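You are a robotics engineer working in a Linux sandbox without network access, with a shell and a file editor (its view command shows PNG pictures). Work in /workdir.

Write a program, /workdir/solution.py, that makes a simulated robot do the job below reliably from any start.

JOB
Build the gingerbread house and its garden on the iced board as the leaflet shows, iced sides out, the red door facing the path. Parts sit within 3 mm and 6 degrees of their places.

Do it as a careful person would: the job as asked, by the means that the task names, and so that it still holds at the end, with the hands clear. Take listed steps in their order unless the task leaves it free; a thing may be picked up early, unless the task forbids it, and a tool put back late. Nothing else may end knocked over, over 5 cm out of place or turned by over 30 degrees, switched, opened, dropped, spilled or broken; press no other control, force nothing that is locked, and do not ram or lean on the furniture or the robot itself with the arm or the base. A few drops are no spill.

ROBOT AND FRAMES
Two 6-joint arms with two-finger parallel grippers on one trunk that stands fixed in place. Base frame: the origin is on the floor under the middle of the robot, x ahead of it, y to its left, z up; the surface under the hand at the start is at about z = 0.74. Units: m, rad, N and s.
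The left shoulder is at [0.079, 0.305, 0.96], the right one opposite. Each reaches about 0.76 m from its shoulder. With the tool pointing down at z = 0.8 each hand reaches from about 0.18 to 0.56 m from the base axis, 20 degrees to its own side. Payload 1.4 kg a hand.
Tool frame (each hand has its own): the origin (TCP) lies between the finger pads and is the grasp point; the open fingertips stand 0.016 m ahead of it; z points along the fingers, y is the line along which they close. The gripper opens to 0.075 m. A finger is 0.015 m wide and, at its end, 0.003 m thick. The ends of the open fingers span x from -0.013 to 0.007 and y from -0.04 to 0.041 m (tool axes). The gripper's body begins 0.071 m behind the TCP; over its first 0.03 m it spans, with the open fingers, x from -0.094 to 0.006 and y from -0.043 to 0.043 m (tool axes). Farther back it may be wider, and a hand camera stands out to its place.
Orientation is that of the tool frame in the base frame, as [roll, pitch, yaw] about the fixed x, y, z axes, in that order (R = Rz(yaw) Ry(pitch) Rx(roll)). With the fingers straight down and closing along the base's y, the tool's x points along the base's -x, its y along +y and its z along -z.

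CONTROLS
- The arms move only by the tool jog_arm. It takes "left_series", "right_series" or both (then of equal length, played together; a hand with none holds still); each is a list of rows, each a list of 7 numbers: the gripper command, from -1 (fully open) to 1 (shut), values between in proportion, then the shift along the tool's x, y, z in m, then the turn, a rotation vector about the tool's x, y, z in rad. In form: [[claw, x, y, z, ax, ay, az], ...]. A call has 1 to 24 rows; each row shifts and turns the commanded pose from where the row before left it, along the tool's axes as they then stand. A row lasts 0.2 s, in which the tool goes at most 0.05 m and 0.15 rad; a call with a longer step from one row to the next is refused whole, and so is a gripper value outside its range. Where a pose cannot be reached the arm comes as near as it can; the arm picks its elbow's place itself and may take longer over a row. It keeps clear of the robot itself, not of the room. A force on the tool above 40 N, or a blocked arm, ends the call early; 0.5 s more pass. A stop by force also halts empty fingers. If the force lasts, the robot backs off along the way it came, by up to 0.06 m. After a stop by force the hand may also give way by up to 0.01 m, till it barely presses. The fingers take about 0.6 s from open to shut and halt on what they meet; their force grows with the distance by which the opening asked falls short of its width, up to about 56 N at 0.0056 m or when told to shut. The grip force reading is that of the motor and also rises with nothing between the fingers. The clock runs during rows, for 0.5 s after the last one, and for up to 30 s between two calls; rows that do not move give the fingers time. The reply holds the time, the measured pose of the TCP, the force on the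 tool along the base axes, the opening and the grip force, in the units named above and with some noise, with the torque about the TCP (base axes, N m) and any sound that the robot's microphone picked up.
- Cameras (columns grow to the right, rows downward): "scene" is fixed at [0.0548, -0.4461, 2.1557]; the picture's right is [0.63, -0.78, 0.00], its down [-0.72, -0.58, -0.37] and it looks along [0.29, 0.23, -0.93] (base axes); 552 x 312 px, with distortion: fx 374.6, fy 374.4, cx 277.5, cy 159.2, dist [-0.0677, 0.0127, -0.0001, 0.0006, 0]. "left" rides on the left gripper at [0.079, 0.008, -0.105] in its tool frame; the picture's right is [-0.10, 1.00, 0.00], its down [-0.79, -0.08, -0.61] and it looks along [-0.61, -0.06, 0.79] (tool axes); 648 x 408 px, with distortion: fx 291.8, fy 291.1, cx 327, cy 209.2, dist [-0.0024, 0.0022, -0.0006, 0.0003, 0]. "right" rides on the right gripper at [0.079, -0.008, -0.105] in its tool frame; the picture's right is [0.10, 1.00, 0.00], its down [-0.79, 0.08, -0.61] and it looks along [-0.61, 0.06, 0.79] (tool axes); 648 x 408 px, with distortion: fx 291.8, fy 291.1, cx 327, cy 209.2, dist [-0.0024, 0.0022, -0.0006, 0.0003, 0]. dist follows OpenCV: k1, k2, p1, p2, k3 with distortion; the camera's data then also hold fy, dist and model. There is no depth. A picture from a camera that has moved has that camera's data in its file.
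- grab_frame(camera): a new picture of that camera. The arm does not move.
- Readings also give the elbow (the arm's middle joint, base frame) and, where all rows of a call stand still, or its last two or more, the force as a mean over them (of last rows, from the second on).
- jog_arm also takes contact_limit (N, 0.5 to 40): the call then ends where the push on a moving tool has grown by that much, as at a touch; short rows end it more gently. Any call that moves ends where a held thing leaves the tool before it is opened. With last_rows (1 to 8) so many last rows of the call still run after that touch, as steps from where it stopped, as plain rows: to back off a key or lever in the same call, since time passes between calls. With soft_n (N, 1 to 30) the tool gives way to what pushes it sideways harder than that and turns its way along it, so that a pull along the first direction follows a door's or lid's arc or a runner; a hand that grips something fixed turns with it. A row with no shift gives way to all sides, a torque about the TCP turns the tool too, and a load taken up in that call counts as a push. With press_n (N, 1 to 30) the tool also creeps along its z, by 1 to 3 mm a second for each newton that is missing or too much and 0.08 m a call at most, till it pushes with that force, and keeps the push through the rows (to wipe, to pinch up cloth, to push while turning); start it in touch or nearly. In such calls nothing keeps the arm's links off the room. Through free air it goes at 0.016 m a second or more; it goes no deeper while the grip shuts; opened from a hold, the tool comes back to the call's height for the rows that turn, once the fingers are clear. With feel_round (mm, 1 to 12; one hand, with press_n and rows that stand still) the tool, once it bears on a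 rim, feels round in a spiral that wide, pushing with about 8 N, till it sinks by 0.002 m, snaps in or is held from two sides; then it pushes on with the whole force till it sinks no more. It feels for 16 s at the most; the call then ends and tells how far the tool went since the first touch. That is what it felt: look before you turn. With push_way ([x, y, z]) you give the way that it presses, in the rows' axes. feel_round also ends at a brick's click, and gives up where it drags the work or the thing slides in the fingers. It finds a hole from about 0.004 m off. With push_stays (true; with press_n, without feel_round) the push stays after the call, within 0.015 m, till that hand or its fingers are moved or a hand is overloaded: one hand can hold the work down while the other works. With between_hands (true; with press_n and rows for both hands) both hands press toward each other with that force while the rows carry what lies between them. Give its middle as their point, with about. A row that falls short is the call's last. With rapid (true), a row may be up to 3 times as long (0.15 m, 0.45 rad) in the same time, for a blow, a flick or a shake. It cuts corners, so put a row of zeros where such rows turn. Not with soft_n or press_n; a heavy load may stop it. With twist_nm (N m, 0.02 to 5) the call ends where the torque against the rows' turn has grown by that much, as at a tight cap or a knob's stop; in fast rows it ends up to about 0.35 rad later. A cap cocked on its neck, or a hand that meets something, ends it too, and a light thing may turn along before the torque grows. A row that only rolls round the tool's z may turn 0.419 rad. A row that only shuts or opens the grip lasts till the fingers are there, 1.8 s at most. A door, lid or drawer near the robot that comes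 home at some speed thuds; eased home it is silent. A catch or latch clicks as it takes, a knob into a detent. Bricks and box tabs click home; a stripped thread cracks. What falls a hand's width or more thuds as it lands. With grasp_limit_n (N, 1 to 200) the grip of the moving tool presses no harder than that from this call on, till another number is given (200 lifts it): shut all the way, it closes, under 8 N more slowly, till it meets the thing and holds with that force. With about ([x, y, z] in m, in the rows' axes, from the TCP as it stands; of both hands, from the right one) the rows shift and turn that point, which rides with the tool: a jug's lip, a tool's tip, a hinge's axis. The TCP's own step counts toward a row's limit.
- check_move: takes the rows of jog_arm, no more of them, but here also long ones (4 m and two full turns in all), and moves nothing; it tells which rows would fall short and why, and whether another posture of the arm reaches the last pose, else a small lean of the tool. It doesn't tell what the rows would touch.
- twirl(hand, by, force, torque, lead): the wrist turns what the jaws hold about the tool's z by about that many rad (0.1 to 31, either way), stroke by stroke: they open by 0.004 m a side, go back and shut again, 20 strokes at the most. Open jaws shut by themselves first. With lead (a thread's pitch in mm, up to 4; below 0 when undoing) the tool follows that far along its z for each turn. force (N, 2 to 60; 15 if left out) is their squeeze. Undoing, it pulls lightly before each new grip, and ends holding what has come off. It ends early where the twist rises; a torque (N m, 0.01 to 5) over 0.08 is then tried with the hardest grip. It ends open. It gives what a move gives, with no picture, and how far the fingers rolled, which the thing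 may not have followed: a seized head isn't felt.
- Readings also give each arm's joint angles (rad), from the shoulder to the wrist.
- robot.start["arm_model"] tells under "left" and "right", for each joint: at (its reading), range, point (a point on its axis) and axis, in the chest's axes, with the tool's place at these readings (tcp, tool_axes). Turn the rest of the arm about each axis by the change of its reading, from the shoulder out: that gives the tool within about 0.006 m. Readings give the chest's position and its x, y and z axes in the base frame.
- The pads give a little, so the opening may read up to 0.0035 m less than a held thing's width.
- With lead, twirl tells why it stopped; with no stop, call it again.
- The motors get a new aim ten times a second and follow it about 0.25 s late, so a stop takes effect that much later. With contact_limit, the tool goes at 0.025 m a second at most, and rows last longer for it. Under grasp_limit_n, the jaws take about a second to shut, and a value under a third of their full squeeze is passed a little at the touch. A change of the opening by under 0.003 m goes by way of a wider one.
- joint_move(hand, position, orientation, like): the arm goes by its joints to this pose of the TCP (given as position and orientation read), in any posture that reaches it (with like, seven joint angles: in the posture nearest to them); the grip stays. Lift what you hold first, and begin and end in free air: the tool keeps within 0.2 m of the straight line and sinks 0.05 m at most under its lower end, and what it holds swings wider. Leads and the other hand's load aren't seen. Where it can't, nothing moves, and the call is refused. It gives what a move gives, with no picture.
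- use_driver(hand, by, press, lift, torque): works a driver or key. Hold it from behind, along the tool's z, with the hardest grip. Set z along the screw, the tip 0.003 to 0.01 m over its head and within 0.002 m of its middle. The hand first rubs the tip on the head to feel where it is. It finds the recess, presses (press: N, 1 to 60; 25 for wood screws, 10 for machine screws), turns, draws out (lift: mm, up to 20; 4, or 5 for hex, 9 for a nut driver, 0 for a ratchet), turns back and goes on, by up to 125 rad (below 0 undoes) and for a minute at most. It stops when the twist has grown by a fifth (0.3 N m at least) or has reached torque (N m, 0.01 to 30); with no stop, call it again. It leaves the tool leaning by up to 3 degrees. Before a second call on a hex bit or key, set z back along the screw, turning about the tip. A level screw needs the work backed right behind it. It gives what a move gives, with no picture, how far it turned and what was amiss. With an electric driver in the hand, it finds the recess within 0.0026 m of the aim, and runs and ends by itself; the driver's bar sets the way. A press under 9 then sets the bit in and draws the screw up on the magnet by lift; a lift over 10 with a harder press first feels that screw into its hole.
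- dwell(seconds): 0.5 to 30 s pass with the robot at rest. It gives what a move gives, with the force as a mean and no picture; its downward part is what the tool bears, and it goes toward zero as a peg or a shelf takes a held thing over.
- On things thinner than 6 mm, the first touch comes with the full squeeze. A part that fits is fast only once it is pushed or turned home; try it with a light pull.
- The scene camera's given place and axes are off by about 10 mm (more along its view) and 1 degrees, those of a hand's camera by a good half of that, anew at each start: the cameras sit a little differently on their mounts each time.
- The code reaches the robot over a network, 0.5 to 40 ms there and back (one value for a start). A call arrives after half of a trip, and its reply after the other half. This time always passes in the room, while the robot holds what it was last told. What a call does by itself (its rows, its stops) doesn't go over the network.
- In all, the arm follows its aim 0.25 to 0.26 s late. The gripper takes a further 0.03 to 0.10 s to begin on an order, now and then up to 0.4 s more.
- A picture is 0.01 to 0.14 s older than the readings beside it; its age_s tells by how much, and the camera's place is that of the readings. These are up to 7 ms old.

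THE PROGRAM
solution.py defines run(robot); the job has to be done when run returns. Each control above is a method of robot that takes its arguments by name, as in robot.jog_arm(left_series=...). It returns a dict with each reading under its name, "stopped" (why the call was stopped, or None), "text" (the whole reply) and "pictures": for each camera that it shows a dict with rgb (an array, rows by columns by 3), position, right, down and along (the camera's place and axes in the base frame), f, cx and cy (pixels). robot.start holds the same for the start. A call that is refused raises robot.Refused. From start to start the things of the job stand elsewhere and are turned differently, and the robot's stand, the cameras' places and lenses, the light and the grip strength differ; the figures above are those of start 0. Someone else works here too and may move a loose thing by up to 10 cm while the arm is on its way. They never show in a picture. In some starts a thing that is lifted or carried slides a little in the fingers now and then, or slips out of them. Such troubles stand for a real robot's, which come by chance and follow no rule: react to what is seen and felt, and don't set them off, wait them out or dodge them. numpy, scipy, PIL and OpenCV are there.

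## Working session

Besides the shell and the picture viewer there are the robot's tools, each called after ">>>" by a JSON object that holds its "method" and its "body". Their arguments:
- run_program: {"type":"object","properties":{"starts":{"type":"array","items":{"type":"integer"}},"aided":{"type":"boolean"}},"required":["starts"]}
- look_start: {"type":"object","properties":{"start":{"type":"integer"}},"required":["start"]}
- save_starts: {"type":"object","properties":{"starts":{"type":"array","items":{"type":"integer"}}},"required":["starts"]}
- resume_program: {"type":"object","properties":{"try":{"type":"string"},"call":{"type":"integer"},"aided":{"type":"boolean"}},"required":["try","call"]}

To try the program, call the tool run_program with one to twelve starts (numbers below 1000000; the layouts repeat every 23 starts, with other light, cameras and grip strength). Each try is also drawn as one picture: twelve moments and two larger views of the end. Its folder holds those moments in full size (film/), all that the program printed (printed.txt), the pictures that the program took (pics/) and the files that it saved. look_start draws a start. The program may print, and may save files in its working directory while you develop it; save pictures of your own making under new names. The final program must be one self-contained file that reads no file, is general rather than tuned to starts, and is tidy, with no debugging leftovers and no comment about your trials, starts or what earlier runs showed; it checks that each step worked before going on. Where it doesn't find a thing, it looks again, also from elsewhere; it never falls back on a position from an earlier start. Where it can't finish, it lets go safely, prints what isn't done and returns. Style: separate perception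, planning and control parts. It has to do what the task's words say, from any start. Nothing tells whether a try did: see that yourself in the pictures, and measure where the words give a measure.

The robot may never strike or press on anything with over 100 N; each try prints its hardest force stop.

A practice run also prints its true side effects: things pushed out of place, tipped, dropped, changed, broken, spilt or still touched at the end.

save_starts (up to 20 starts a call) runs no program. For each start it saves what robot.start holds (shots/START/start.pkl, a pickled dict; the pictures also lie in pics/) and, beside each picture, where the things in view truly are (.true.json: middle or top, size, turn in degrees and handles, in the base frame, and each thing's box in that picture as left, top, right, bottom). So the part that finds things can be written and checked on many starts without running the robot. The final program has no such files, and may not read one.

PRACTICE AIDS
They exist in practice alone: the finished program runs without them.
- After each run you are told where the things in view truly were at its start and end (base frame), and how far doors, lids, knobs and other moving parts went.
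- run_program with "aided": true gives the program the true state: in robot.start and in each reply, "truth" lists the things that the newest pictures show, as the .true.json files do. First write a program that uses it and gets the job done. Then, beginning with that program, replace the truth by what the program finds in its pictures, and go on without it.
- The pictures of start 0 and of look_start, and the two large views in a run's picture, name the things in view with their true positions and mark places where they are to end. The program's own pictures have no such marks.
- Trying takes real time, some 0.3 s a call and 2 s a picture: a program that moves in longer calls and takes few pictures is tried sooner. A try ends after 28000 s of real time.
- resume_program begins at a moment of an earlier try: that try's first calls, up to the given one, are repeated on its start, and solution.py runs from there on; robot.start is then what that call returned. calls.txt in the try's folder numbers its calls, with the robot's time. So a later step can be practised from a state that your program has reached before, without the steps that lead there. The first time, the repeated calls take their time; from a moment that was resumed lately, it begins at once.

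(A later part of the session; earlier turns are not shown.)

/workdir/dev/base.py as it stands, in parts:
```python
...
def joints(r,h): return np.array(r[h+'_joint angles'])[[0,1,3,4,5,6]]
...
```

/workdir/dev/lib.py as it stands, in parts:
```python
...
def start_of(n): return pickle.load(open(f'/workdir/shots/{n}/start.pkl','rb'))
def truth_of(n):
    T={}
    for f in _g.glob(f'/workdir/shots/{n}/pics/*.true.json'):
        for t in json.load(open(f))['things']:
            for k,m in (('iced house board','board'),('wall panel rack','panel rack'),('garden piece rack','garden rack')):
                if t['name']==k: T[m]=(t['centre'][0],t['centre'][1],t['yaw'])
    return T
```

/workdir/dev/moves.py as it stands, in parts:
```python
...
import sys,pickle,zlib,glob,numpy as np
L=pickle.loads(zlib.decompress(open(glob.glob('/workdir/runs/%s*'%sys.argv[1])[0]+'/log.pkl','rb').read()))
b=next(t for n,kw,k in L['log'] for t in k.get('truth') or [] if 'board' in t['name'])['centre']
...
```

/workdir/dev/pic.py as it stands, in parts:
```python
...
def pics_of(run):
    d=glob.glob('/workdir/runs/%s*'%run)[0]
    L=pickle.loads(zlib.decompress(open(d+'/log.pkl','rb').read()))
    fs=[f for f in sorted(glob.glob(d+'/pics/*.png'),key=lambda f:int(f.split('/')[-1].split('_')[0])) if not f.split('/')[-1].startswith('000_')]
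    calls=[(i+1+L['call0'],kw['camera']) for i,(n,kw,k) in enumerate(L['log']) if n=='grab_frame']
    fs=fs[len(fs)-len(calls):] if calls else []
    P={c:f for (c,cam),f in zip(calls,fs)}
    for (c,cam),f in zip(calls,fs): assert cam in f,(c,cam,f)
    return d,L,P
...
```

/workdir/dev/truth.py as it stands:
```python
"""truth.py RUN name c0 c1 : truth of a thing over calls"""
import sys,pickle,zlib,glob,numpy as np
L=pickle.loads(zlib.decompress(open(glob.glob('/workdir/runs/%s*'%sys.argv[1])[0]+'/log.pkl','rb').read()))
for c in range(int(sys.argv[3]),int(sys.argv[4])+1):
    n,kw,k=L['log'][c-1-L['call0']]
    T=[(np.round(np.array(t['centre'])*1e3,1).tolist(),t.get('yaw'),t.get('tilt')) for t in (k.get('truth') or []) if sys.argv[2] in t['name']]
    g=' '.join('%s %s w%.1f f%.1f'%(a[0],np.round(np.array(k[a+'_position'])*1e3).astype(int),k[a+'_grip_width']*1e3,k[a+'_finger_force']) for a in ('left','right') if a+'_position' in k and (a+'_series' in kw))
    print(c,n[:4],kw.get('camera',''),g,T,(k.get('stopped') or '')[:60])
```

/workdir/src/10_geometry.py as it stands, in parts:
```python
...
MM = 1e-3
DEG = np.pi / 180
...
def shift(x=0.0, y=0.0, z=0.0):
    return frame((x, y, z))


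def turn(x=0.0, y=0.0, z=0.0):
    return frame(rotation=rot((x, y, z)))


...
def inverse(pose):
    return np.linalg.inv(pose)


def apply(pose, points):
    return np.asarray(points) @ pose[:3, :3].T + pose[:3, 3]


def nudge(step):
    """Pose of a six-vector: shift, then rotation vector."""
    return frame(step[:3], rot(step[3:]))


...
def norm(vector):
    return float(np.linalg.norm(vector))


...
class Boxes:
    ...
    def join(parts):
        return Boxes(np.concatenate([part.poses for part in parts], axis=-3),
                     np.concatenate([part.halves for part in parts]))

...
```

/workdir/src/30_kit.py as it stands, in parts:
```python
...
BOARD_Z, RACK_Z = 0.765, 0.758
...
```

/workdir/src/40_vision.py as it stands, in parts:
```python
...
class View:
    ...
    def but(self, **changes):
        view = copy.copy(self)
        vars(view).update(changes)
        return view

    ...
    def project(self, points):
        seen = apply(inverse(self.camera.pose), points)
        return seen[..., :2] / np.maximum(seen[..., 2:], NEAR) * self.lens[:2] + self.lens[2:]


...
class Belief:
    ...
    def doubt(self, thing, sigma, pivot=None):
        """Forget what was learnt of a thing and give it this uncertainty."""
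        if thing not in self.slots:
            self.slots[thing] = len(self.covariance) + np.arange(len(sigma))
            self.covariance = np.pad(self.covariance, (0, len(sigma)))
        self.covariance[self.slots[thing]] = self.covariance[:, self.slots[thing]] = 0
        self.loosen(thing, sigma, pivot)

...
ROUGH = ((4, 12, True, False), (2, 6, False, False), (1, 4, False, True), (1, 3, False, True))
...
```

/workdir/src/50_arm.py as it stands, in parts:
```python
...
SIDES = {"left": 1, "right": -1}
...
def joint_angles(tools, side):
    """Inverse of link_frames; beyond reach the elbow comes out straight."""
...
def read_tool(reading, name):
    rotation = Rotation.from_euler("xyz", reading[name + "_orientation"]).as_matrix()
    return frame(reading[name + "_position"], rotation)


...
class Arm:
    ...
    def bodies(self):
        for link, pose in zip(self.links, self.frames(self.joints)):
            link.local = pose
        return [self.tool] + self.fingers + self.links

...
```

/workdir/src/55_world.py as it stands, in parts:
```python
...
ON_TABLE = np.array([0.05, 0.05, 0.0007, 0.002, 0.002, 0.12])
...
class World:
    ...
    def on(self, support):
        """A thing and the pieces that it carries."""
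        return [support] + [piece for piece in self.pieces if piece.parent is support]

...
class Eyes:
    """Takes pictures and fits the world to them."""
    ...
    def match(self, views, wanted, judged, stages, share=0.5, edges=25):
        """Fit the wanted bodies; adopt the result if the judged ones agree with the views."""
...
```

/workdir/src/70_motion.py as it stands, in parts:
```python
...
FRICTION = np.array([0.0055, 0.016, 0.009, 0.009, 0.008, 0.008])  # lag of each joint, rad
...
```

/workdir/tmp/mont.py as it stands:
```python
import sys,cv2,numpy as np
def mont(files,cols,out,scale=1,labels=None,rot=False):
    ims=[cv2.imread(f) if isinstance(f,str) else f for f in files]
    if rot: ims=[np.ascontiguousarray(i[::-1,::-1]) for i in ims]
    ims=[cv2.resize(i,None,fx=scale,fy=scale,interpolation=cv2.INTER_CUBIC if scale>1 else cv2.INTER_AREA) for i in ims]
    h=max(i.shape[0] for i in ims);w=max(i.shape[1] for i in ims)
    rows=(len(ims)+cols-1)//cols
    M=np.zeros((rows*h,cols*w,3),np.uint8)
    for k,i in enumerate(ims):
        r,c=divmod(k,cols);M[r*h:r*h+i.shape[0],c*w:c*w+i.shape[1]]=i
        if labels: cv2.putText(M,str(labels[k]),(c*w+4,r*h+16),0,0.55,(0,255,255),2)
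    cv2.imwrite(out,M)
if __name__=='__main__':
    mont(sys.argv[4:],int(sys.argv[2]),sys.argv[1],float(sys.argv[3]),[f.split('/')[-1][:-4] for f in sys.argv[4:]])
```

```bash
cd /workdir && sed -i "s#glob.glob('/workdir/runs/%s\*'%sys.argv\[1\])\[0\]#sorted(glob.glob('/workdir/runs/%s*'%sys.argv[1]))[0]#" dev/moves.py dev/truth.py && sed -i "s#glob.glob('/workdir/runs/%s\*'%run)\[0\]#sorted(glob.glob('/workdir/runs/%s*'%run))[0]#" dev/pic.py && python3 dev/truth.py 040_start22 pepper 299 311; python3 dev/truth.py 040_start22 pepper 320 330;  python3 dev/truth.py 040_start2 pepper 354 366; python3 dev/truth.py 040_start11 pepper 250 255; python3 dev/truth.py 040_start11 pepper 317 323; sed -n 125,145p src/20_shape.py
```

```text
299 jog_  r [ 573 -465  833] w25.1 f0.1 [([581.0, -426.0, 771.0], -24.0, 90)] 
300 jog_  r [ 576 -450  779] w25.1 f0.1 [([581.0, -426.0, 771.0], -24.0, 90)] 
301 grab right  [([581.0, -426.0, 771.0], -24.0, 90)] 
302 jog_  r [ 573 -453  784] w25.1 f0.0 [([581.0, -426.0, 771.0], -24.0, 90)] 
303 jog_  r [ 579 -454  794] w25.1 f0.1 [([581.0, -426.0, 771.0], -24.0, 90)] 
304 jog_  r [ 574 -453  783] w25.1 f0.0 [([581.0, -426.0, 771.0], -24.0, 90)] 
305 jog_  r [ 579 -453  794] w25.1 f0.1 [([581.0, -426.0, 771.0], -24.0, 90)] 
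306 jog_  r [ 577 -453  794] w10.5 f2.0 [([584.0, -427.0, 771.0], -31.0, 90)] 
307 jog_  r [ 579 -453  803] w9.6 f0.1 [([584.0, -427.0, 771.0], -24.0, 90)] 
308 jog_  r [ 579 -453  803] w9.6 f0.1 [([584.0, -427.0, 771.0], -24.0, 90)] 
309 jog_  r [ 580 -454  802] w7.1 f0.0 [([584.0, -427.0, 771.0], -24.0, 90)] 
310 jog_  r [ 578 -453  797] w25.5 f0.1 [([584.0, -427.0, 771.0], -24.0, 90)] 
311 jog_  r [ 572 -464  838] w25.5 f0.1 [([584.0, -427.0, 771.0], -24.0, 90)] 
320 jog_  r [ 588 -392  830] w24.8 f0.1 [([584.0, -427.0, 771.0], -24.0, 90)] 
321 jog_  r [ 592 -405  793] w24.8 f0.0 [([584.0, -427.0, 771.0], -24.0, 90)] 
322 grab right  [([584.0, -427.0, 771.0], -24.0, 90)] 
323 jog_  r [ 592 -404  789] w24.8 f0.0 [([584.0, -427.0, 771.0], -24.0, 90)] 
324 jog_  r [ 591 -406  787] w24.8 f0.0 [([584.0, -427.0, 771.0], -24.0, 90)] 
325 jog_  r [ 594 -408  790] w24.8 f0.0 [([584.0, -427.0, 771.0], -24.0, 90)] 
326 jog_  r [ 592 -407  786] w24.8 f0.0 [([584.0, -427.0, 771.0], -24.0, 90)] 
327 jog_  r [ 592 -407  786] w10.8 f4.1 [([584.0, -427.0, 771.0], 153.0, 90)] 
328 jog_  r [ 592 -407  786] w10.0 f24.7 [([583.0, -427.0, 771.0], 156.0, 90)] 
329 jog_  r [ 594 -406  812] w9.6 f55.4 [([585.0, -427.0, 796.0], 156.0, 90)] 
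330 jog_  l [ 278  366 1127] w74.8 f0.1 [([586.0, -427.0, 797.0], 155.0, 90)] 
354 jog_  r [ 537 -385  826] w25.0 f0.1 [([530.0, -442.0, 771.0], -8.0, 90)] 
355 jog_  r [ 535 -395  786] w25.0 f0.1 [([530.0, -442.0, 771.0], -8.0, 90)] 
356 grab right  [([530.0, -442.0, 771.0], -8.0, 90)] 
357 jog_  r [ 534 -395  785] w25.0 f0.0 [([530.0, -442.0, 771.0], -8.0, 90)] 
358 jog_  r [ 535 -396  785] w25.1 f0.2 [([530.0, -442.0, 771.0], -8.0, 90)] 
359 jog_  r [ 535 -396  786] w25.0 f0.0 [([530.0, -442.0, 771.0], -8.0, 90)] 
360 jog_  r [ 535 -396  786] w25.0 f0.5 [([530.0, -442.0, 771.0], -8.0, 90)] 
361 jog_  r [ 533 -395  786] w10.7 f3.0 [([529.0, -442.0, 771.0], 169.0, 90)] stopped in row 1 (right hand): the held thing left the tool;
362 jog_  r [ 533 -396  785] w10.7 f3.0 [([529.0, -442.0, 771.0], 172.0, 90)] 
363 jog_  r [ 533 -395  786] w9.6 f57.0 [([529.0, -442.0, 771.0], 171.0, 90)] 
364 jog_  r [ 532 -394  786] w10.6 f7.5 [([529.0, -442.0, 771.0], 168.0, 90)] stopped in row 3 (right hand): the held thing left the tool;
365 jog_  r [ 533 -393  809] w10.5 f7.3 [([528.0, -443.0, 794.0], -163.0, 90)] 
366 jog_  l [ 273  369 1129] w75.1 f0.1 [([529.0, -443.0, 795.0], -160.0, 90)] 
250 jog_  r [ 542 -244  783] w25.1 f0.0 [([545.0, -267.0, 771.0], 9.0, 90)] 
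251 jog_  r [ 539 -243  782] w25.1 f0.1 [([545.0, -267.0, 771.0], 9.0, 90)] 
252 jog_  r [ 541 -243  783] w25.1 f0.0 [([545.0, -267.0, 771.0], 9.0, 90)] 
253 jog_  r [ 541 -243  784] w10.6 f3.4 [([546.0, -266.0, 772.0], 14.0, 90)] 
254 jog_  r [ 541 -243  784] w9.7 f28.2 [([546.0, -266.0, 772.0], 14.0, 90)] 
255 jog_  r [ 541 -243  807] w9.7 f28.8 [([545.0, -267.0, 793.0], 15.0, 90)] 
317 jog_  l [378  36 987] w24.8 f0.0 [([404.0, 4.0, 1000.0], 30.0, 121)] 
318 jog_  l [377  35 985] w24.8 f0.2 [([404.0, 4.0, 1000.0], 30.0, 121)] 
319 jog_  l [377  36 985] w10.7 f3.4 [([404.0, 3.0, 1000.0], 30.0, 121)] 
320 jog_  l [377  35 986] w10.3 f8.3 [([404.0, 3.0, 1000.0], 30.0, 121)] stopped in row 1 (left hand): the held thing left the tool; 
321 jog_  l [377  35 985] w10.2 f7.4 [([404.0, 3.0, 1000.0], 30.0, 121)] 
322 jog_  r [ 404  -13 1036] w40.6 f0.0 [([404.0, 3.0, 1000.0], 30.0, 121)] 
323 jog_  r [ 390  -45 1062] w40.6 f0.1 [([404.0, 3.0, 1000.0], 30.0, 121)] 
                   for r, h in ((1.03, 0), (0.9, 0.55), (0.5, 0.95))], paint)

    def candy(self, centres, sides, radius, phase):
        """A red and white twisted rod along a line in the x-z plane."""
        angle = np.linspace(0, 2 * np.pi, 13)
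        steps = np.linalg.norm(np.diff(centres, axis=0), axis=1)
        grid = []
        for centre, side, run in zip(centres, sides, np.r_[0, np.cumsum(steps)]):
            ring = np.outer(np.cos(angle), side) + np.outer(np.sin(angle), (0, 1, 0))
            grid.append(np.c_[centre + 1.012 * radius * ring, (run + phase) / STRIPE - 2 * angle / np.pi])
        for low, high in zip(grid, grid[1:]):
            for i in range(12):
                quad = np.array([low[i], low[i + 1], high[i + 1], high[i]])
                for band in range(int(np.floor(quad[:, 3].min())), int(np.ceil(quad[:, 3].max()))):
                    strip = cut(cut(quad, band, 1), band + 1, -1)
                    if len(strip) > 2:
                        self.face([strip[:, :3]], "red" if band % 2 else "icing")
        self.face([grid[0][:0:-1, :3]], "icing")
        self.face([grid[-1][1:, :3]], "icing")

    def finish(self):
```

```bash
cd /workdir && cat > dev/joints.py <<'E'
"""joints.py RUN c0 c1 : commanded and read joints over calls (mrad), relative to the first"""
exec(open('/workdir/dev/lib.py').read())
import zlib
def commands(run):
    L=pickle.loads(zlib.decompress(open(sorted(_g.glob('/workdir/runs/%s*'%run))[0]+'/log.pkl','rb').read()))
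    cmd={a:read_tool(L['start'],a) for a in SIDES};out=[]
    J=lambda a,p:joint_angles(inverse(shift(0.06,0.3*SIDES[a],0.96))@p,SIDES[a])
    last={a:J(a,cmd[a]) for a in SIDES}
    for i,(n,kw,k) in enumerate(L['log']):
        for a in SIDES:
            if a+'_series' in kw:
                qs=[J(a,cmd[a])]
                for r in kw[a+'_series']: cmd[a]=cmd[a]@nudge(np.array(r[1:]));qs.append(J(a,cmd[a]))
                q=J(a,read_tool(k,a))
                if k['stopped']: cmd[a]=read_tool(k,a)
                out.append(dict(call=i+1,arm=a,cmd=np.array(qs),before=last[a],q=q,reply=k));last[a]=q
    return out
if __name__=='__main__':
    f=lambda x:' '.join('%4d'%v for v in np.round(x*1e3))
    for o in commands(sys.argv[1]):
        if int(sys.argv[2])<=o['call']<=int(sys.argv[3]): print(o['call'],o['arm'][0],len(o['cmd'])-1,'ask',f(o['cmd'][-1]-o['before']),'| got',f(o['q']-o['before']),'| lag',f(o['cmd'][-1]-o['q']),'|',np.round(o['q'],2))
E
python3 dev/joints.py 040_start22 297 311
```

```text
298 r 3 ask   -9   66 -130   70   11  -17 | got   -2   35  -81   40    1  -10 | lag   -7   31  -49   30   10   -8 | [-0.31  1.22  0.5   1.33  1.34 -1.46]
299 r 3 ask   -3   35  -57   36   10   11 | got    2    8  -24    9    3   12 | lag   -5   27  -33   27    7   -1 | [-0.3   1.22  0.47  1.34  1.34 -1.45]
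300 r 6 ask   28   29  143 -153   -8   20 | got   27   45  124 -144   -6   13 | lag    2  -16   19  -10   -2    7 | [-0.28  1.27  0.6   1.2   1.33 -1.44]
302 r 3 ask  -11  -58   39  -24    7    8 | got   -7  -35   50  -23    1    0 | lag   -5  -24  -11   -1    6    8 | [-0.28  1.23  0.65  1.18  1.34 -1.44]
303 r 3 ask    0  -15  -33   15    6    8 | got    2   -6  -26   10    1    3 | lag   -2   -8   -7    5    5    5 | [-0.28  1.23  0.62  1.19  1.34 -1.43]
304 r 3 ask   -2   16   17  -11    2   -9 | got   -1    9   26  -15    0   -2 | lag   -1    6   -9    4    3   -7 | [-0.28  1.24  0.65  1.17  1.34 -1.44]
305 r 3 ask   -1  -27  -31   24    3    1 | got    3   -7  -33   22    0    3 | lag   -4  -20    2    2    3   -1 | [-0.28  1.23  0.61  1.19  1.34 -1.43]
306 r 1 ask   -4  -20    2    2    3   -1 | got   -1    0    1    6   -1    0 | lag   -3  -20    1   -5    4   -1 | [-0.28  1.23  0.61  1.2   1.34 -1.43]
307 r 1 ask   -3  -20    1   -5    4   -1 | got    0  -17    0    4    0   -1 | lag   -3   -3    1   -8    5    0 | [-0.28  1.21  0.61  1.2   1.33 -1.43]
308 r 1 ask   -3   -3    1   -8    5    0 | got    0    0    0    0    0    0 | lag   -3   -3    1   -8    5    0 | [-0.28  1.21  0.61  1.2   1.33 -1.43]
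309 r 1 ask   -3   -3    1   -8    5    0 | got    0    2   -2   -5    1    2 | lag   -3   -6    3   -3    4   -2 | [-0.28  1.22  0.61  1.2   1.34 -1.43]
310 r 1 ask   -3   -6    3   -3    4   -2 | got    1    1   18  -10   -1    0 | lag   -4   -7  -15    7    5   -2 | [-0.28  1.22  0.63  1.19  1.33 -1.43]
311 r 6 ask  -31    8 -188  186   -5  -35 | got  -24   -5 -153  164   -2  -22 | lag   -7   13  -35   22   -3  -13 | [-0.3   1.21  0.48  1.35  1.33 -1.45]
```

```bash
cd /workdir && cat > tmp/d1.py <<'E'
__name__='x'
exec(open('/workdir/dev/joints.py').read())
rows=[]
for run in ('040_start2','040_start11','040_start22','040_start21'):
    C=commands(run)
    for a in SIDES:
        D=[]
        for o in C:
            if o['arm']!=a or len(o['cmd'])<3 or o['reply']['stopped'] or np.abs(o['cmd'][-1]-o['cmd'][-2]).max()>1e-6: continue
            if norm(o['reply'][a+'_force'])>2.2 or run=='040_start21' and o['call']>220: continue
            tail=o['cmd'][-1]-o['cmd'][max(0,len(o['cmd'])-4)] if len(o['cmd'])>8 else o['q']-o['before']
            moved=(np.abs(o['q']-o['before'])>0.006)&(np.sign(tail)==np.sign(o['q']-o['before']))
            D.append((o['cmd'][-1]-o['q'],np.where(moved,np.sign(tail),0),o['q'],np.abs(o['q']-o['before'])))
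        lag,s,q,mv=map(np.array,zip(*D));ok=q[:,2]>0.65
        out=[]
        for j in range(6):
            p,m=lag[ok&(s[:,j]>0),j],lag[ok&(s[:,j]<0),j]
            out.append('%5.1f±%4.1f(%3.1f)'%((np.median(p)+np.median(m))*500,(np.median(p)-np.median(m))*500,1e3*np.std(np.r_[p-np.median(p),m-np.median(m)])))
        print(run[4:],a[0],' '.join(out))
        rows.append((lag,s,q,mv))
lag,s,q,mv=map(np.concatenate,zip(*rows));res=np.where(s!=0,lag-FRICTION*s,np.nan)
for lo,hi in ((0,.45),(.45,.5),(.5,.55),(.55,.6),(.6,.7),(.7,.9),(.9,1.3),(1.3,3)):
    m=(q[:,2]>lo)&(q[:,2]<=hi)
    if m.any(): print(lo,hi,m.sum(),np.round(np.nanmean(res[m],0)*1e3,1),np.round(np.nanstd(res[m],0)*1e3,1))
for lo,hi in ((.006,.012),(.012,.03),(.03,.1),(.1,.3),(.3,9)):
    print(lo,hi,[round(float(np.nanmedian((lag*s)[(mv[:,j]>lo)&(mv[:,j]<=hi)&(s[:,j]!=0),j]))*1e3,1) for j in range(6)])
E
python3 tmp/d1.py 2>&1 | grep -v Warn
```

```text
start2 l   0.3± 4.5(5.9)  -2.1±14.5(9.0)   2.2± 7.6(9.1)  -3.2±11.1(10.4)  -0.2± 7.8(5.9)  -0.2± 6.3(5.7)
start2 r   0.6± 5.7(3.7)  -3.0±12.6(6.5)   1.4± 9.8(9.8)  -2.3±11.8(9.1)   2.0± 7.5(5.5)  -0.6± 7.4(4.3)
start11 l   0.2± 4.9(2.5)   0.3±13.4(6.0)  -3.9±10.8(8.2)  -0.2±10.5(7.8)  -0.1± 8.5(3.7)   0.5± 5.8(3.9)
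start11 r  -1.6± 4.8(8.6) -16.2±14.5(13.3)   4.4± 8.7(10.5)  -0.6± 9.1(9.2)   1.3± 7.6(9.0)   3.1± 6.2(8.6)
start22 l   2.1± 4.8(3.1)   0.7±12.7(5.6)  -1.3±10.3(6.4)  -3.4±10.1(6.9)   1.6± 8.1(4.0)   0.1± 8.6(4.6)
start22 r  -1.9± 4.5(3.1)  -4.2±13.2(6.1)   0.7± 7.7(7.7)  -0.8± 7.7(9.5)   0.8± 6.1(5.3)  -3.0± 8.4(4.3)
Traceback (most recent call last):
  File "/workdir/tmp/d1.py", line 5, in <module>
    C=commands(run)
  File "<string>", line 5, in commands
FileNotFoundError: [Errno 2] No such file or directory: '/workdir/runs/040_start21/log.pkl'
```

```bash
cd /workdir && sed -i "s/,'040_start21'):/):/" tmp/d1.py && python3 tmp/d1.py 2>&1 | grep -v Warn | tail -14; python3 dev/joints.py 040_start11 186 252 | grep " r " | cut -c1-175 | head -40
```

```text
start22 l   2.1± 4.8(3.1)   0.7±12.7(5.6)  -1.3±10.3(6.4)  -3.4±10.1(6.9)   1.6± 8.1(4.0)   0.1± 8.6(4.6)
start22 r  -1.9± 4.5(3.1)  -4.2±13.2(6.1)   0.7± 7.7(7.7)  -0.8± 7.7(9.5)   0.8± 6.1(5.3)  -3.0± 8.4(4.3)
0.45 0.5 1 [  nan  11.3 -23.5  18.4   nan  -9.2] [nan  0.  0.  0. nan  0.]
0.5 0.55 1 [  nan -20.   25.7 -16.    nan   nan] [nan  0.  0.  0. nan nan]
0.55 0.6 5 [ -1.8   5.6 -23.7  15.1  -1.9  -2.7] [ 0.   7.  19.2 16.7  0.   4.8]
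0.6 0.7 16 [-0.4 -0.5 -5.9  3.6  1.1 -1.9] [ 2.1  9.2 19.4  9.5  2.8  4.5]
0.7 0.9 26 [-0.2 -2.6 -0.7  0.9  0.7 -0.3] [ 2.2 10.7 12.   9.3  1.8  3.9]
0.9 1.3 116 [-1.  -3.   0.1 -1.  -0.8 -0.7] [ 1.8  6.4 10.5  7.8  4.   4.3]
1.3 3 395 [-0.2 -5.3  2.  -3.   1.7  0.6] [ 5.8 11.   8.1  9.5  6.5  6.3]
0.006 0.012 [5.0, 11.9, 7.7, 8.0, 5.9, 6.8]
0.012 0.03 [5.4, 12.4, 7.6, 8.6, 7.8, 6.7]
0.03 0.1 [4.1, 12.7, 8.6, 10.5, 6.9, 5.9]
0.1 0.3 [4.4, 12.4, 9.5, 10.6, 7.6, 6.0]
0.3 9 [5.3, 13.4, 9.8, 11.0, 9.1, 8.2]
200 r 24 ask  922 -1395  958 -180 1312  891 | got  920 -1386  950 -171 1309  886 | lag    1   -9    8  -10    3    5 | [ 1.09 -0.41  2.19  0.3   2.07  1.15]
201 r 2 ask   10  -10   12  -17    6   14 | got    9    0    8  -16    4    1 | lag    1  -10    4   -1    2   13 | [ 1.1  -0.41  2.2   0.28  2.08  1.15]
203 r 1 ask    1  -10    4   -1    2   13 | got    5    0    0    2    6    6 | lag   -4   -9    5   -3   -5    7 | [ 1.11 -0.42  2.2   0.28  2.08  1.16]
204 r 1 ask   -4   -9    5   -3   -5    7 | got   -2   -1    2   -4   -2   -2 | lag   -2   -8    3    1   -3    9 | [ 1.1  -0.42  2.2   0.28  2.08  1.15]
205 r 24 ask -511  385 -665  623 -931 -2056 | got -501  377 -652  605 -916 -2042 | lag   -9    8  -13   18  -15  -13 | [ 0.6  -0.04  1.55  0.88  1.17 -0.89]
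206 r 3 ask  -18   14  -24   28  -30  -48 | got   -7    8  -19   16  -14  -32 | lag  -11    6   -6   13  -17  -16 | [ 0.6  -0.03  1.53  0.9   1.15 -0.92]
209 r 3 ask    1   18   34  -39  -17  -14 | got    6   10   24  -31   -1   -4 | lag   -5    8   10   -9  -16  -11 | [ 0.6  -0.02  1.55  0.87  1.15 -0.92]
210 r 3 ask   -8  -25   -8   -3  -16  -10 | got   -3   -5  -10    1   -5   -1 | lag   -6  -20    2   -5  -11   -9 | [ 0.6  -0.03  1.54  0.87  1.15 -0.93]
211 r 6 ask   53   77   82 -151   37   48 | got   49   73   73 -150   28   43 | lag    4    4    9   -1    9    5 | [ 0.65  0.05  1.62  0.72  1.17 -0.88]
214 r 3 ask   14  -23  -14   16   18    3 | got    9    1  -18   16    7   -2 | lag    5  -24    4   -1   11    5 | [ 0.66  0.05  1.6   0.74  1.18 -0.88]
215 r 3 ask    5  -24   25  -22   11   13 | got    6   -8   18  -20    7    8 | lag   -1  -16    6   -2    4    5 | [ 0.66  0.04  1.62  0.72  1.19 -0.88]
216 r 3 ask  -16   18  -14   18   -6  -12 | got   -7   17  -16   15   -4   -6 | lag   -9    1    2    3   -2   -6 | [ 0.66  0.06  1.6   0.73  1.18 -0.88]
217 r 3 ask   -6  -36   22  -17    8   11 | got    2  -13    4   -7    8    9 | lag   -8  -24   18  -10    0    2 | [ 0.66  0.04  1.61  0.73  1.19 -0.87]
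218 r 1 ask   -8  -24   18  -10    0    2 | got    0   -4    6   -6    1   -1 | lag   -8  -20   11   -4   -2    3 | [ 0.66  0.04  1.61  0.72  1.19 -0.87]
221 r 24 ask  225  568  477 -1863 1242  155 | got  224  560  467 -1840 1232  161 | lag    1    8   10  -22   10   -7 | [ 0.88  0.6   2.08 -1.12  2.43 -0.71]
222 r 6 ask   42  169   24 -234   42  -23 | got   41  170   17 -209   35  -19 | lag    1   -1    7  -25    6   -3 | [ 0.92  0.77  2.1  -1.33  2.46 -0.73]
227 r 8 ask   36  106  -96  -18   43    1 | got   31  100  -93   -8   33    4 | lag    5    6   -3  -11   10   -3 | [ 0.95  0.87  2.   -1.34  2.49 -0.73]
230 r 7 ask   23   57  -58    1   31   -3 | got   20   51  -59    8   26   -3 | lag    2    6    1   -6    5    0 | [ 0.97  0.92  1.95 -1.33  2.52 -0.73]
233 r 5 ask    9   31  -30    0   15    2 | got    4   20  -28    2   20    4 | lag    5   11   -2   -2   -4   -1 | [ 0.98  0.94  1.92 -1.33  2.54 -0.73]
236 r 1 ask    5   11   -2   -2   -4   -1 | got    3    1   -1    1    1    0 | lag    2   11   -1   -3   -5   -1 | [ 0.98  0.94  1.92 -1.33  2.54 -0.73]
237 r 8 ask   96  -71  127  -76   97   14 | got   89  -53  116  -59   83   11 | lag    6  -18   11  -17   14    3 | [ 1.07  0.89  2.03 -1.39  2.62 -0.72]
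240 r 24 ask -734 -418 -487 1773 -715  -93 | got -729 -431 -479 1763 -705  -84 | lag   -5   13   -8   10  -11   -9 | [ 0.34  0.46  1.55  0.38  1.92 -0.8 ]
241 r 12 ask -155  397 -493  794 -410 -723 | got -147  387 -497  786 -400 -707 | lag   -8   10    3    8  -10  -16 | [ 0.19  0.84  1.06  1.16  1.52 -1.51]
242 r 1 ask   -8   10    3    8  -10  -16 | got   -1    7  -10   15   -1   -5 | lag   -7    3   14   -7   -9  -11 | [ 0.19  0.85  1.05  1.18  1.52 -1.51]
243 r 1 ask   -7    3   14   -7   -9  -11 | got    0    2    6   -9    0    0 | lag   -7    1    7    2   -9  -11 | [ 0.19  0.85  1.05  1.17  1.52 -1.51]
245 r 5 ask  -12   35  128 -150    2  -15 | got   -4   20  118 -141    2   -1 | lag   -7   16    9   -9    0  -14 | [ 0.19  0.87  1.17  1.03  1.52 -1.51]
247 r 3 ask  -10   16   -7    7    9  -15 | got   -4    7  -10    9    1   -3 | lag   -6   10    2   -2    8  -12 | [ 0.18  0.88  1.16  1.04  1.52 -1.52]
248 r 6 ask   10   66   91 -149    8   -7 | got    8   56   70 -131    0    2 | lag    1   10   21  -17    7   -9 | [ 0.19  0.94  1.23  0.91  1.52 -1.52]
250 r 3 ask   -4   17   15  -22    7  -13 | got   -2    9    2  -14    1   -4 | lag   -2    9   13   -8    6   -9 | [ 0.19  0.94  1.23  0.89  1.52 -1.52]
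251 r 3 ask    4  -16   15   12    4    8 | got    4   -1    6    6    1    4 | lag    0  -14   10    6    3    4 | [ 0.19  0.94  1.24  0.9   1.52 -1.51]
252 r 3 ask   -5   -2   -5    3    0  -13 | got   -2    0   -4    1    0   -5 | lag   -3   -2   -1    2    0   -8 | [ 0.19  0.94  1.23  0.9   1.52 -1.52]
```

```bash
cd /workdir && ls pics | head; ls tmp | tr '\n' ' '; cat > tmp/s1.py <<'E'
exec(open('/workdir/dev/lib.py').read())
for n in range(23):
    d=json.load(open(f'/workdir/shots/{n}/pics/000_right.true.json'))
    T=truth_of(n)
    print(n,[t.get('box') for t in d['things'] if 'pepper' in t['name']],T)
E
python3 tmp/s1.py
```

```text
all.txt b.png bb.py c.png c1.py c2.py c3.py c4.py c5.py c6.py c7.py c7_039_start2.pkl c7_039_start21.pkl c8.py d1.py fix.pkl found.pkl found_all.pkl g1.py g2.py h1.py k1.py k2.py k3.py k4.py k5.py k6.py k7.py k8.py k8a.txt k8b.txt lp.pkl m1.py mont.py r1.py r2.py r3.py rp.pkl t.py t10.py t2.py t3.py t4.py t5.py t6.py t7.py t8.py t9.py thin.txt 0 [[180, 183, 284, 213]] {'garden rack': (0.382, -0.449, -104.0), 'board': (0.505, -0.15, -90.0), 'panel rack': (0.541, 0.194, -103.0)}
1 [[343, 292, 408, 301]] {'garden rack': (0.53, -0.384, -86.0), 'panel rack': (0.572, 0.31, -76.0)}
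2 [[334, 293, 397, 311]] {'panel rack': (0.475, 0.254, -79.0), 'garden rack': (0.478, -0.435, -98.0)}
3 [[375, 305, 397, 313]] {'panel rack': (0.459, 0.334, -108.0), 'garden rack': (0.569, -0.307, -73.0)}
4 [[117, 151, 212, 186]] {'garden rack': (0.37, -0.462, -69.0), 'board': (0.505, -0.15, -90.0), 'panel rack': (0.548, 0.165, -96.0)}
5 [[370, 261, 401, 272]] {'board': (0.505, 0.0, -90.0), 'panel rack': (0.522, 0.363, -62.0), 'garden rack': (0.55, -0.321, -101.0)}
6 [[140, 203, 175, 220]] {'board': (0.505, 0.0, -90.0), 'garden rack': (0.501, -0.321, -116.0), 'panel rack': (0.566, 0.333, -70.0)}
7 [[490, 252, 519, 265]] {'garden rack': (0.45, -0.252, -66.0), 'panel rack': (0.553, 0.371, -116.0)}
8 [[140, 212, 211, 221]] {'panel rack': (0.45, 0.351, -85.0), 'garden rack': (0.424, -0.332, -86.0), 'board': (0.505, 0.0, -90.0)}
9 [[369, 262, 397, 271]] {'garden rack': (0.483, -0.31, -76.0), 'panel rack': (0.598, 0.347, -80.0)}
10 [[149, 158, 257, 181]] {'garden rack': (0.386, -0.346, -94.0), 'board': (0.505, -0.05, -90.0), 'panel rack': (0.585, 0.278, -102.0)}
11 [[384, 302, 406, 310]] {'garden rack': (0.494, -0.275, -81.0), 'panel rack': (0.498, 0.399, -89.0)}
12 [[340, 274, 400, 286]] {'panel rack': (0.375, 0.277, -74.0), 'garden rack': (0.561, -0.37, -95.0)}
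13 [[340, 279, 404, 293]] {'panel rack': (0.456, 0.301, -65.0), 'garden rack': (0.452, -0.368, -94.0)}
14 [[432, 221, 477, 232]] {'panel rack': (0.399, 0.272, -97.0), 'garden rack': (0.376, -0.329, -94.0)}
15 [[346, 249, 395, 259]] {'panel rack': (0.388, 0.287, -82.0), 'board': (0.505, -0.05, -90.0), 'garden rack': (0.468, -0.38, -93.0)}
16 [[318, 270, 380, 280]] {'panel rack': (0.487, 0.182, -113.0), 'garden rack': (0.501, -0.481, -87.0)}
17 [[329, 282, 387, 301]] {'panel rack': (0.524, 0.226, -74.0), 'garden rack': (0.545, -0.39, -104.0)}
18 [[355, 288, 395, 309]] {'panel rack': (0.52, 0.27, -68.0), 'garden rack': (0.52, -0.35, -113.0)}
19 [[351, 288, 406, 302]] {'panel rack': (0.405, 0.27, -105.0), 'garden rack': (0.522, -0.383, -94.0), 'board': (0.555, -0.05, -90.0)}
20 [[133, 203, 221, 215]] {'garden rack': (0.424, -0.384, -82.0), 'board': (0.505, -0.1, -90.0), 'panel rack': (0.561, 0.231, -100.0)}
21 [[140, 222, 193, 252]] {'panel rack': (0.368, 0.279, -109.0), 'garden rack': (0.502, -0.352, -121.0), 'board': (0.505, -0.05, -90.0)}
22 [[316, 300, 379, 321]] {'panel rack': (0.416, 0.252, -78.0), 'garden rack': (0.534, -0.405, -114.0)}
```

```bash
cd /workdir && cat > tmp/s2.py <<'E'
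exec(open('/workdir/dev/lib.py').read())
ims=[]
for n in (0,4,10,14):
    st=start_of(n);W=World(st);E=Eyes(None,W);arm=W.arms[1];rack=W.racks[1]
    x,y,yaw=truth_of(n)['garden rack'];rack.local=shift(x,y,RACK_Z)@turn(z=yaw*DEG);W.unknown.remove(rack);W.belief.doubt(rack,ON_TABLE/3)
    v=arm.sight;print(E.match([v],W.on(rack),W.on(rack),ROUGH))
    v=v.but(bodies=W.bodies());s=5
    I=cv2.resize(np.clip(v.photo,0,255).astype(np.uint8)[:,:,::-1],None,fx=s,fy=s,interpolation=cv2.INTER_CUBIC)
    P=lambda p:(v.project(apply(rack.pose,np.array(p)*MM))+.5)*s-.5
    for x in range(-60,61,10):
        for yy in (52.4-12,52.4+12):
            q=P((x,yy,0));cv2.circle(I,tuple(int(a) for a in q),3,(255,0,0) if x%30 else (0,255,255),-1)
    c=P((0,52.4,8)).astype(int);I=I[max(c[1]-130,0):c[1]+130,max(c[0]-330,0):c[0]+330];ims.append(np.ascontiguousarray(I[::-1,::-1]))
mont(ims,2,'tmp/a.png')
E
python3 tmp/s2.py
```

```text
True
True
True
True
```

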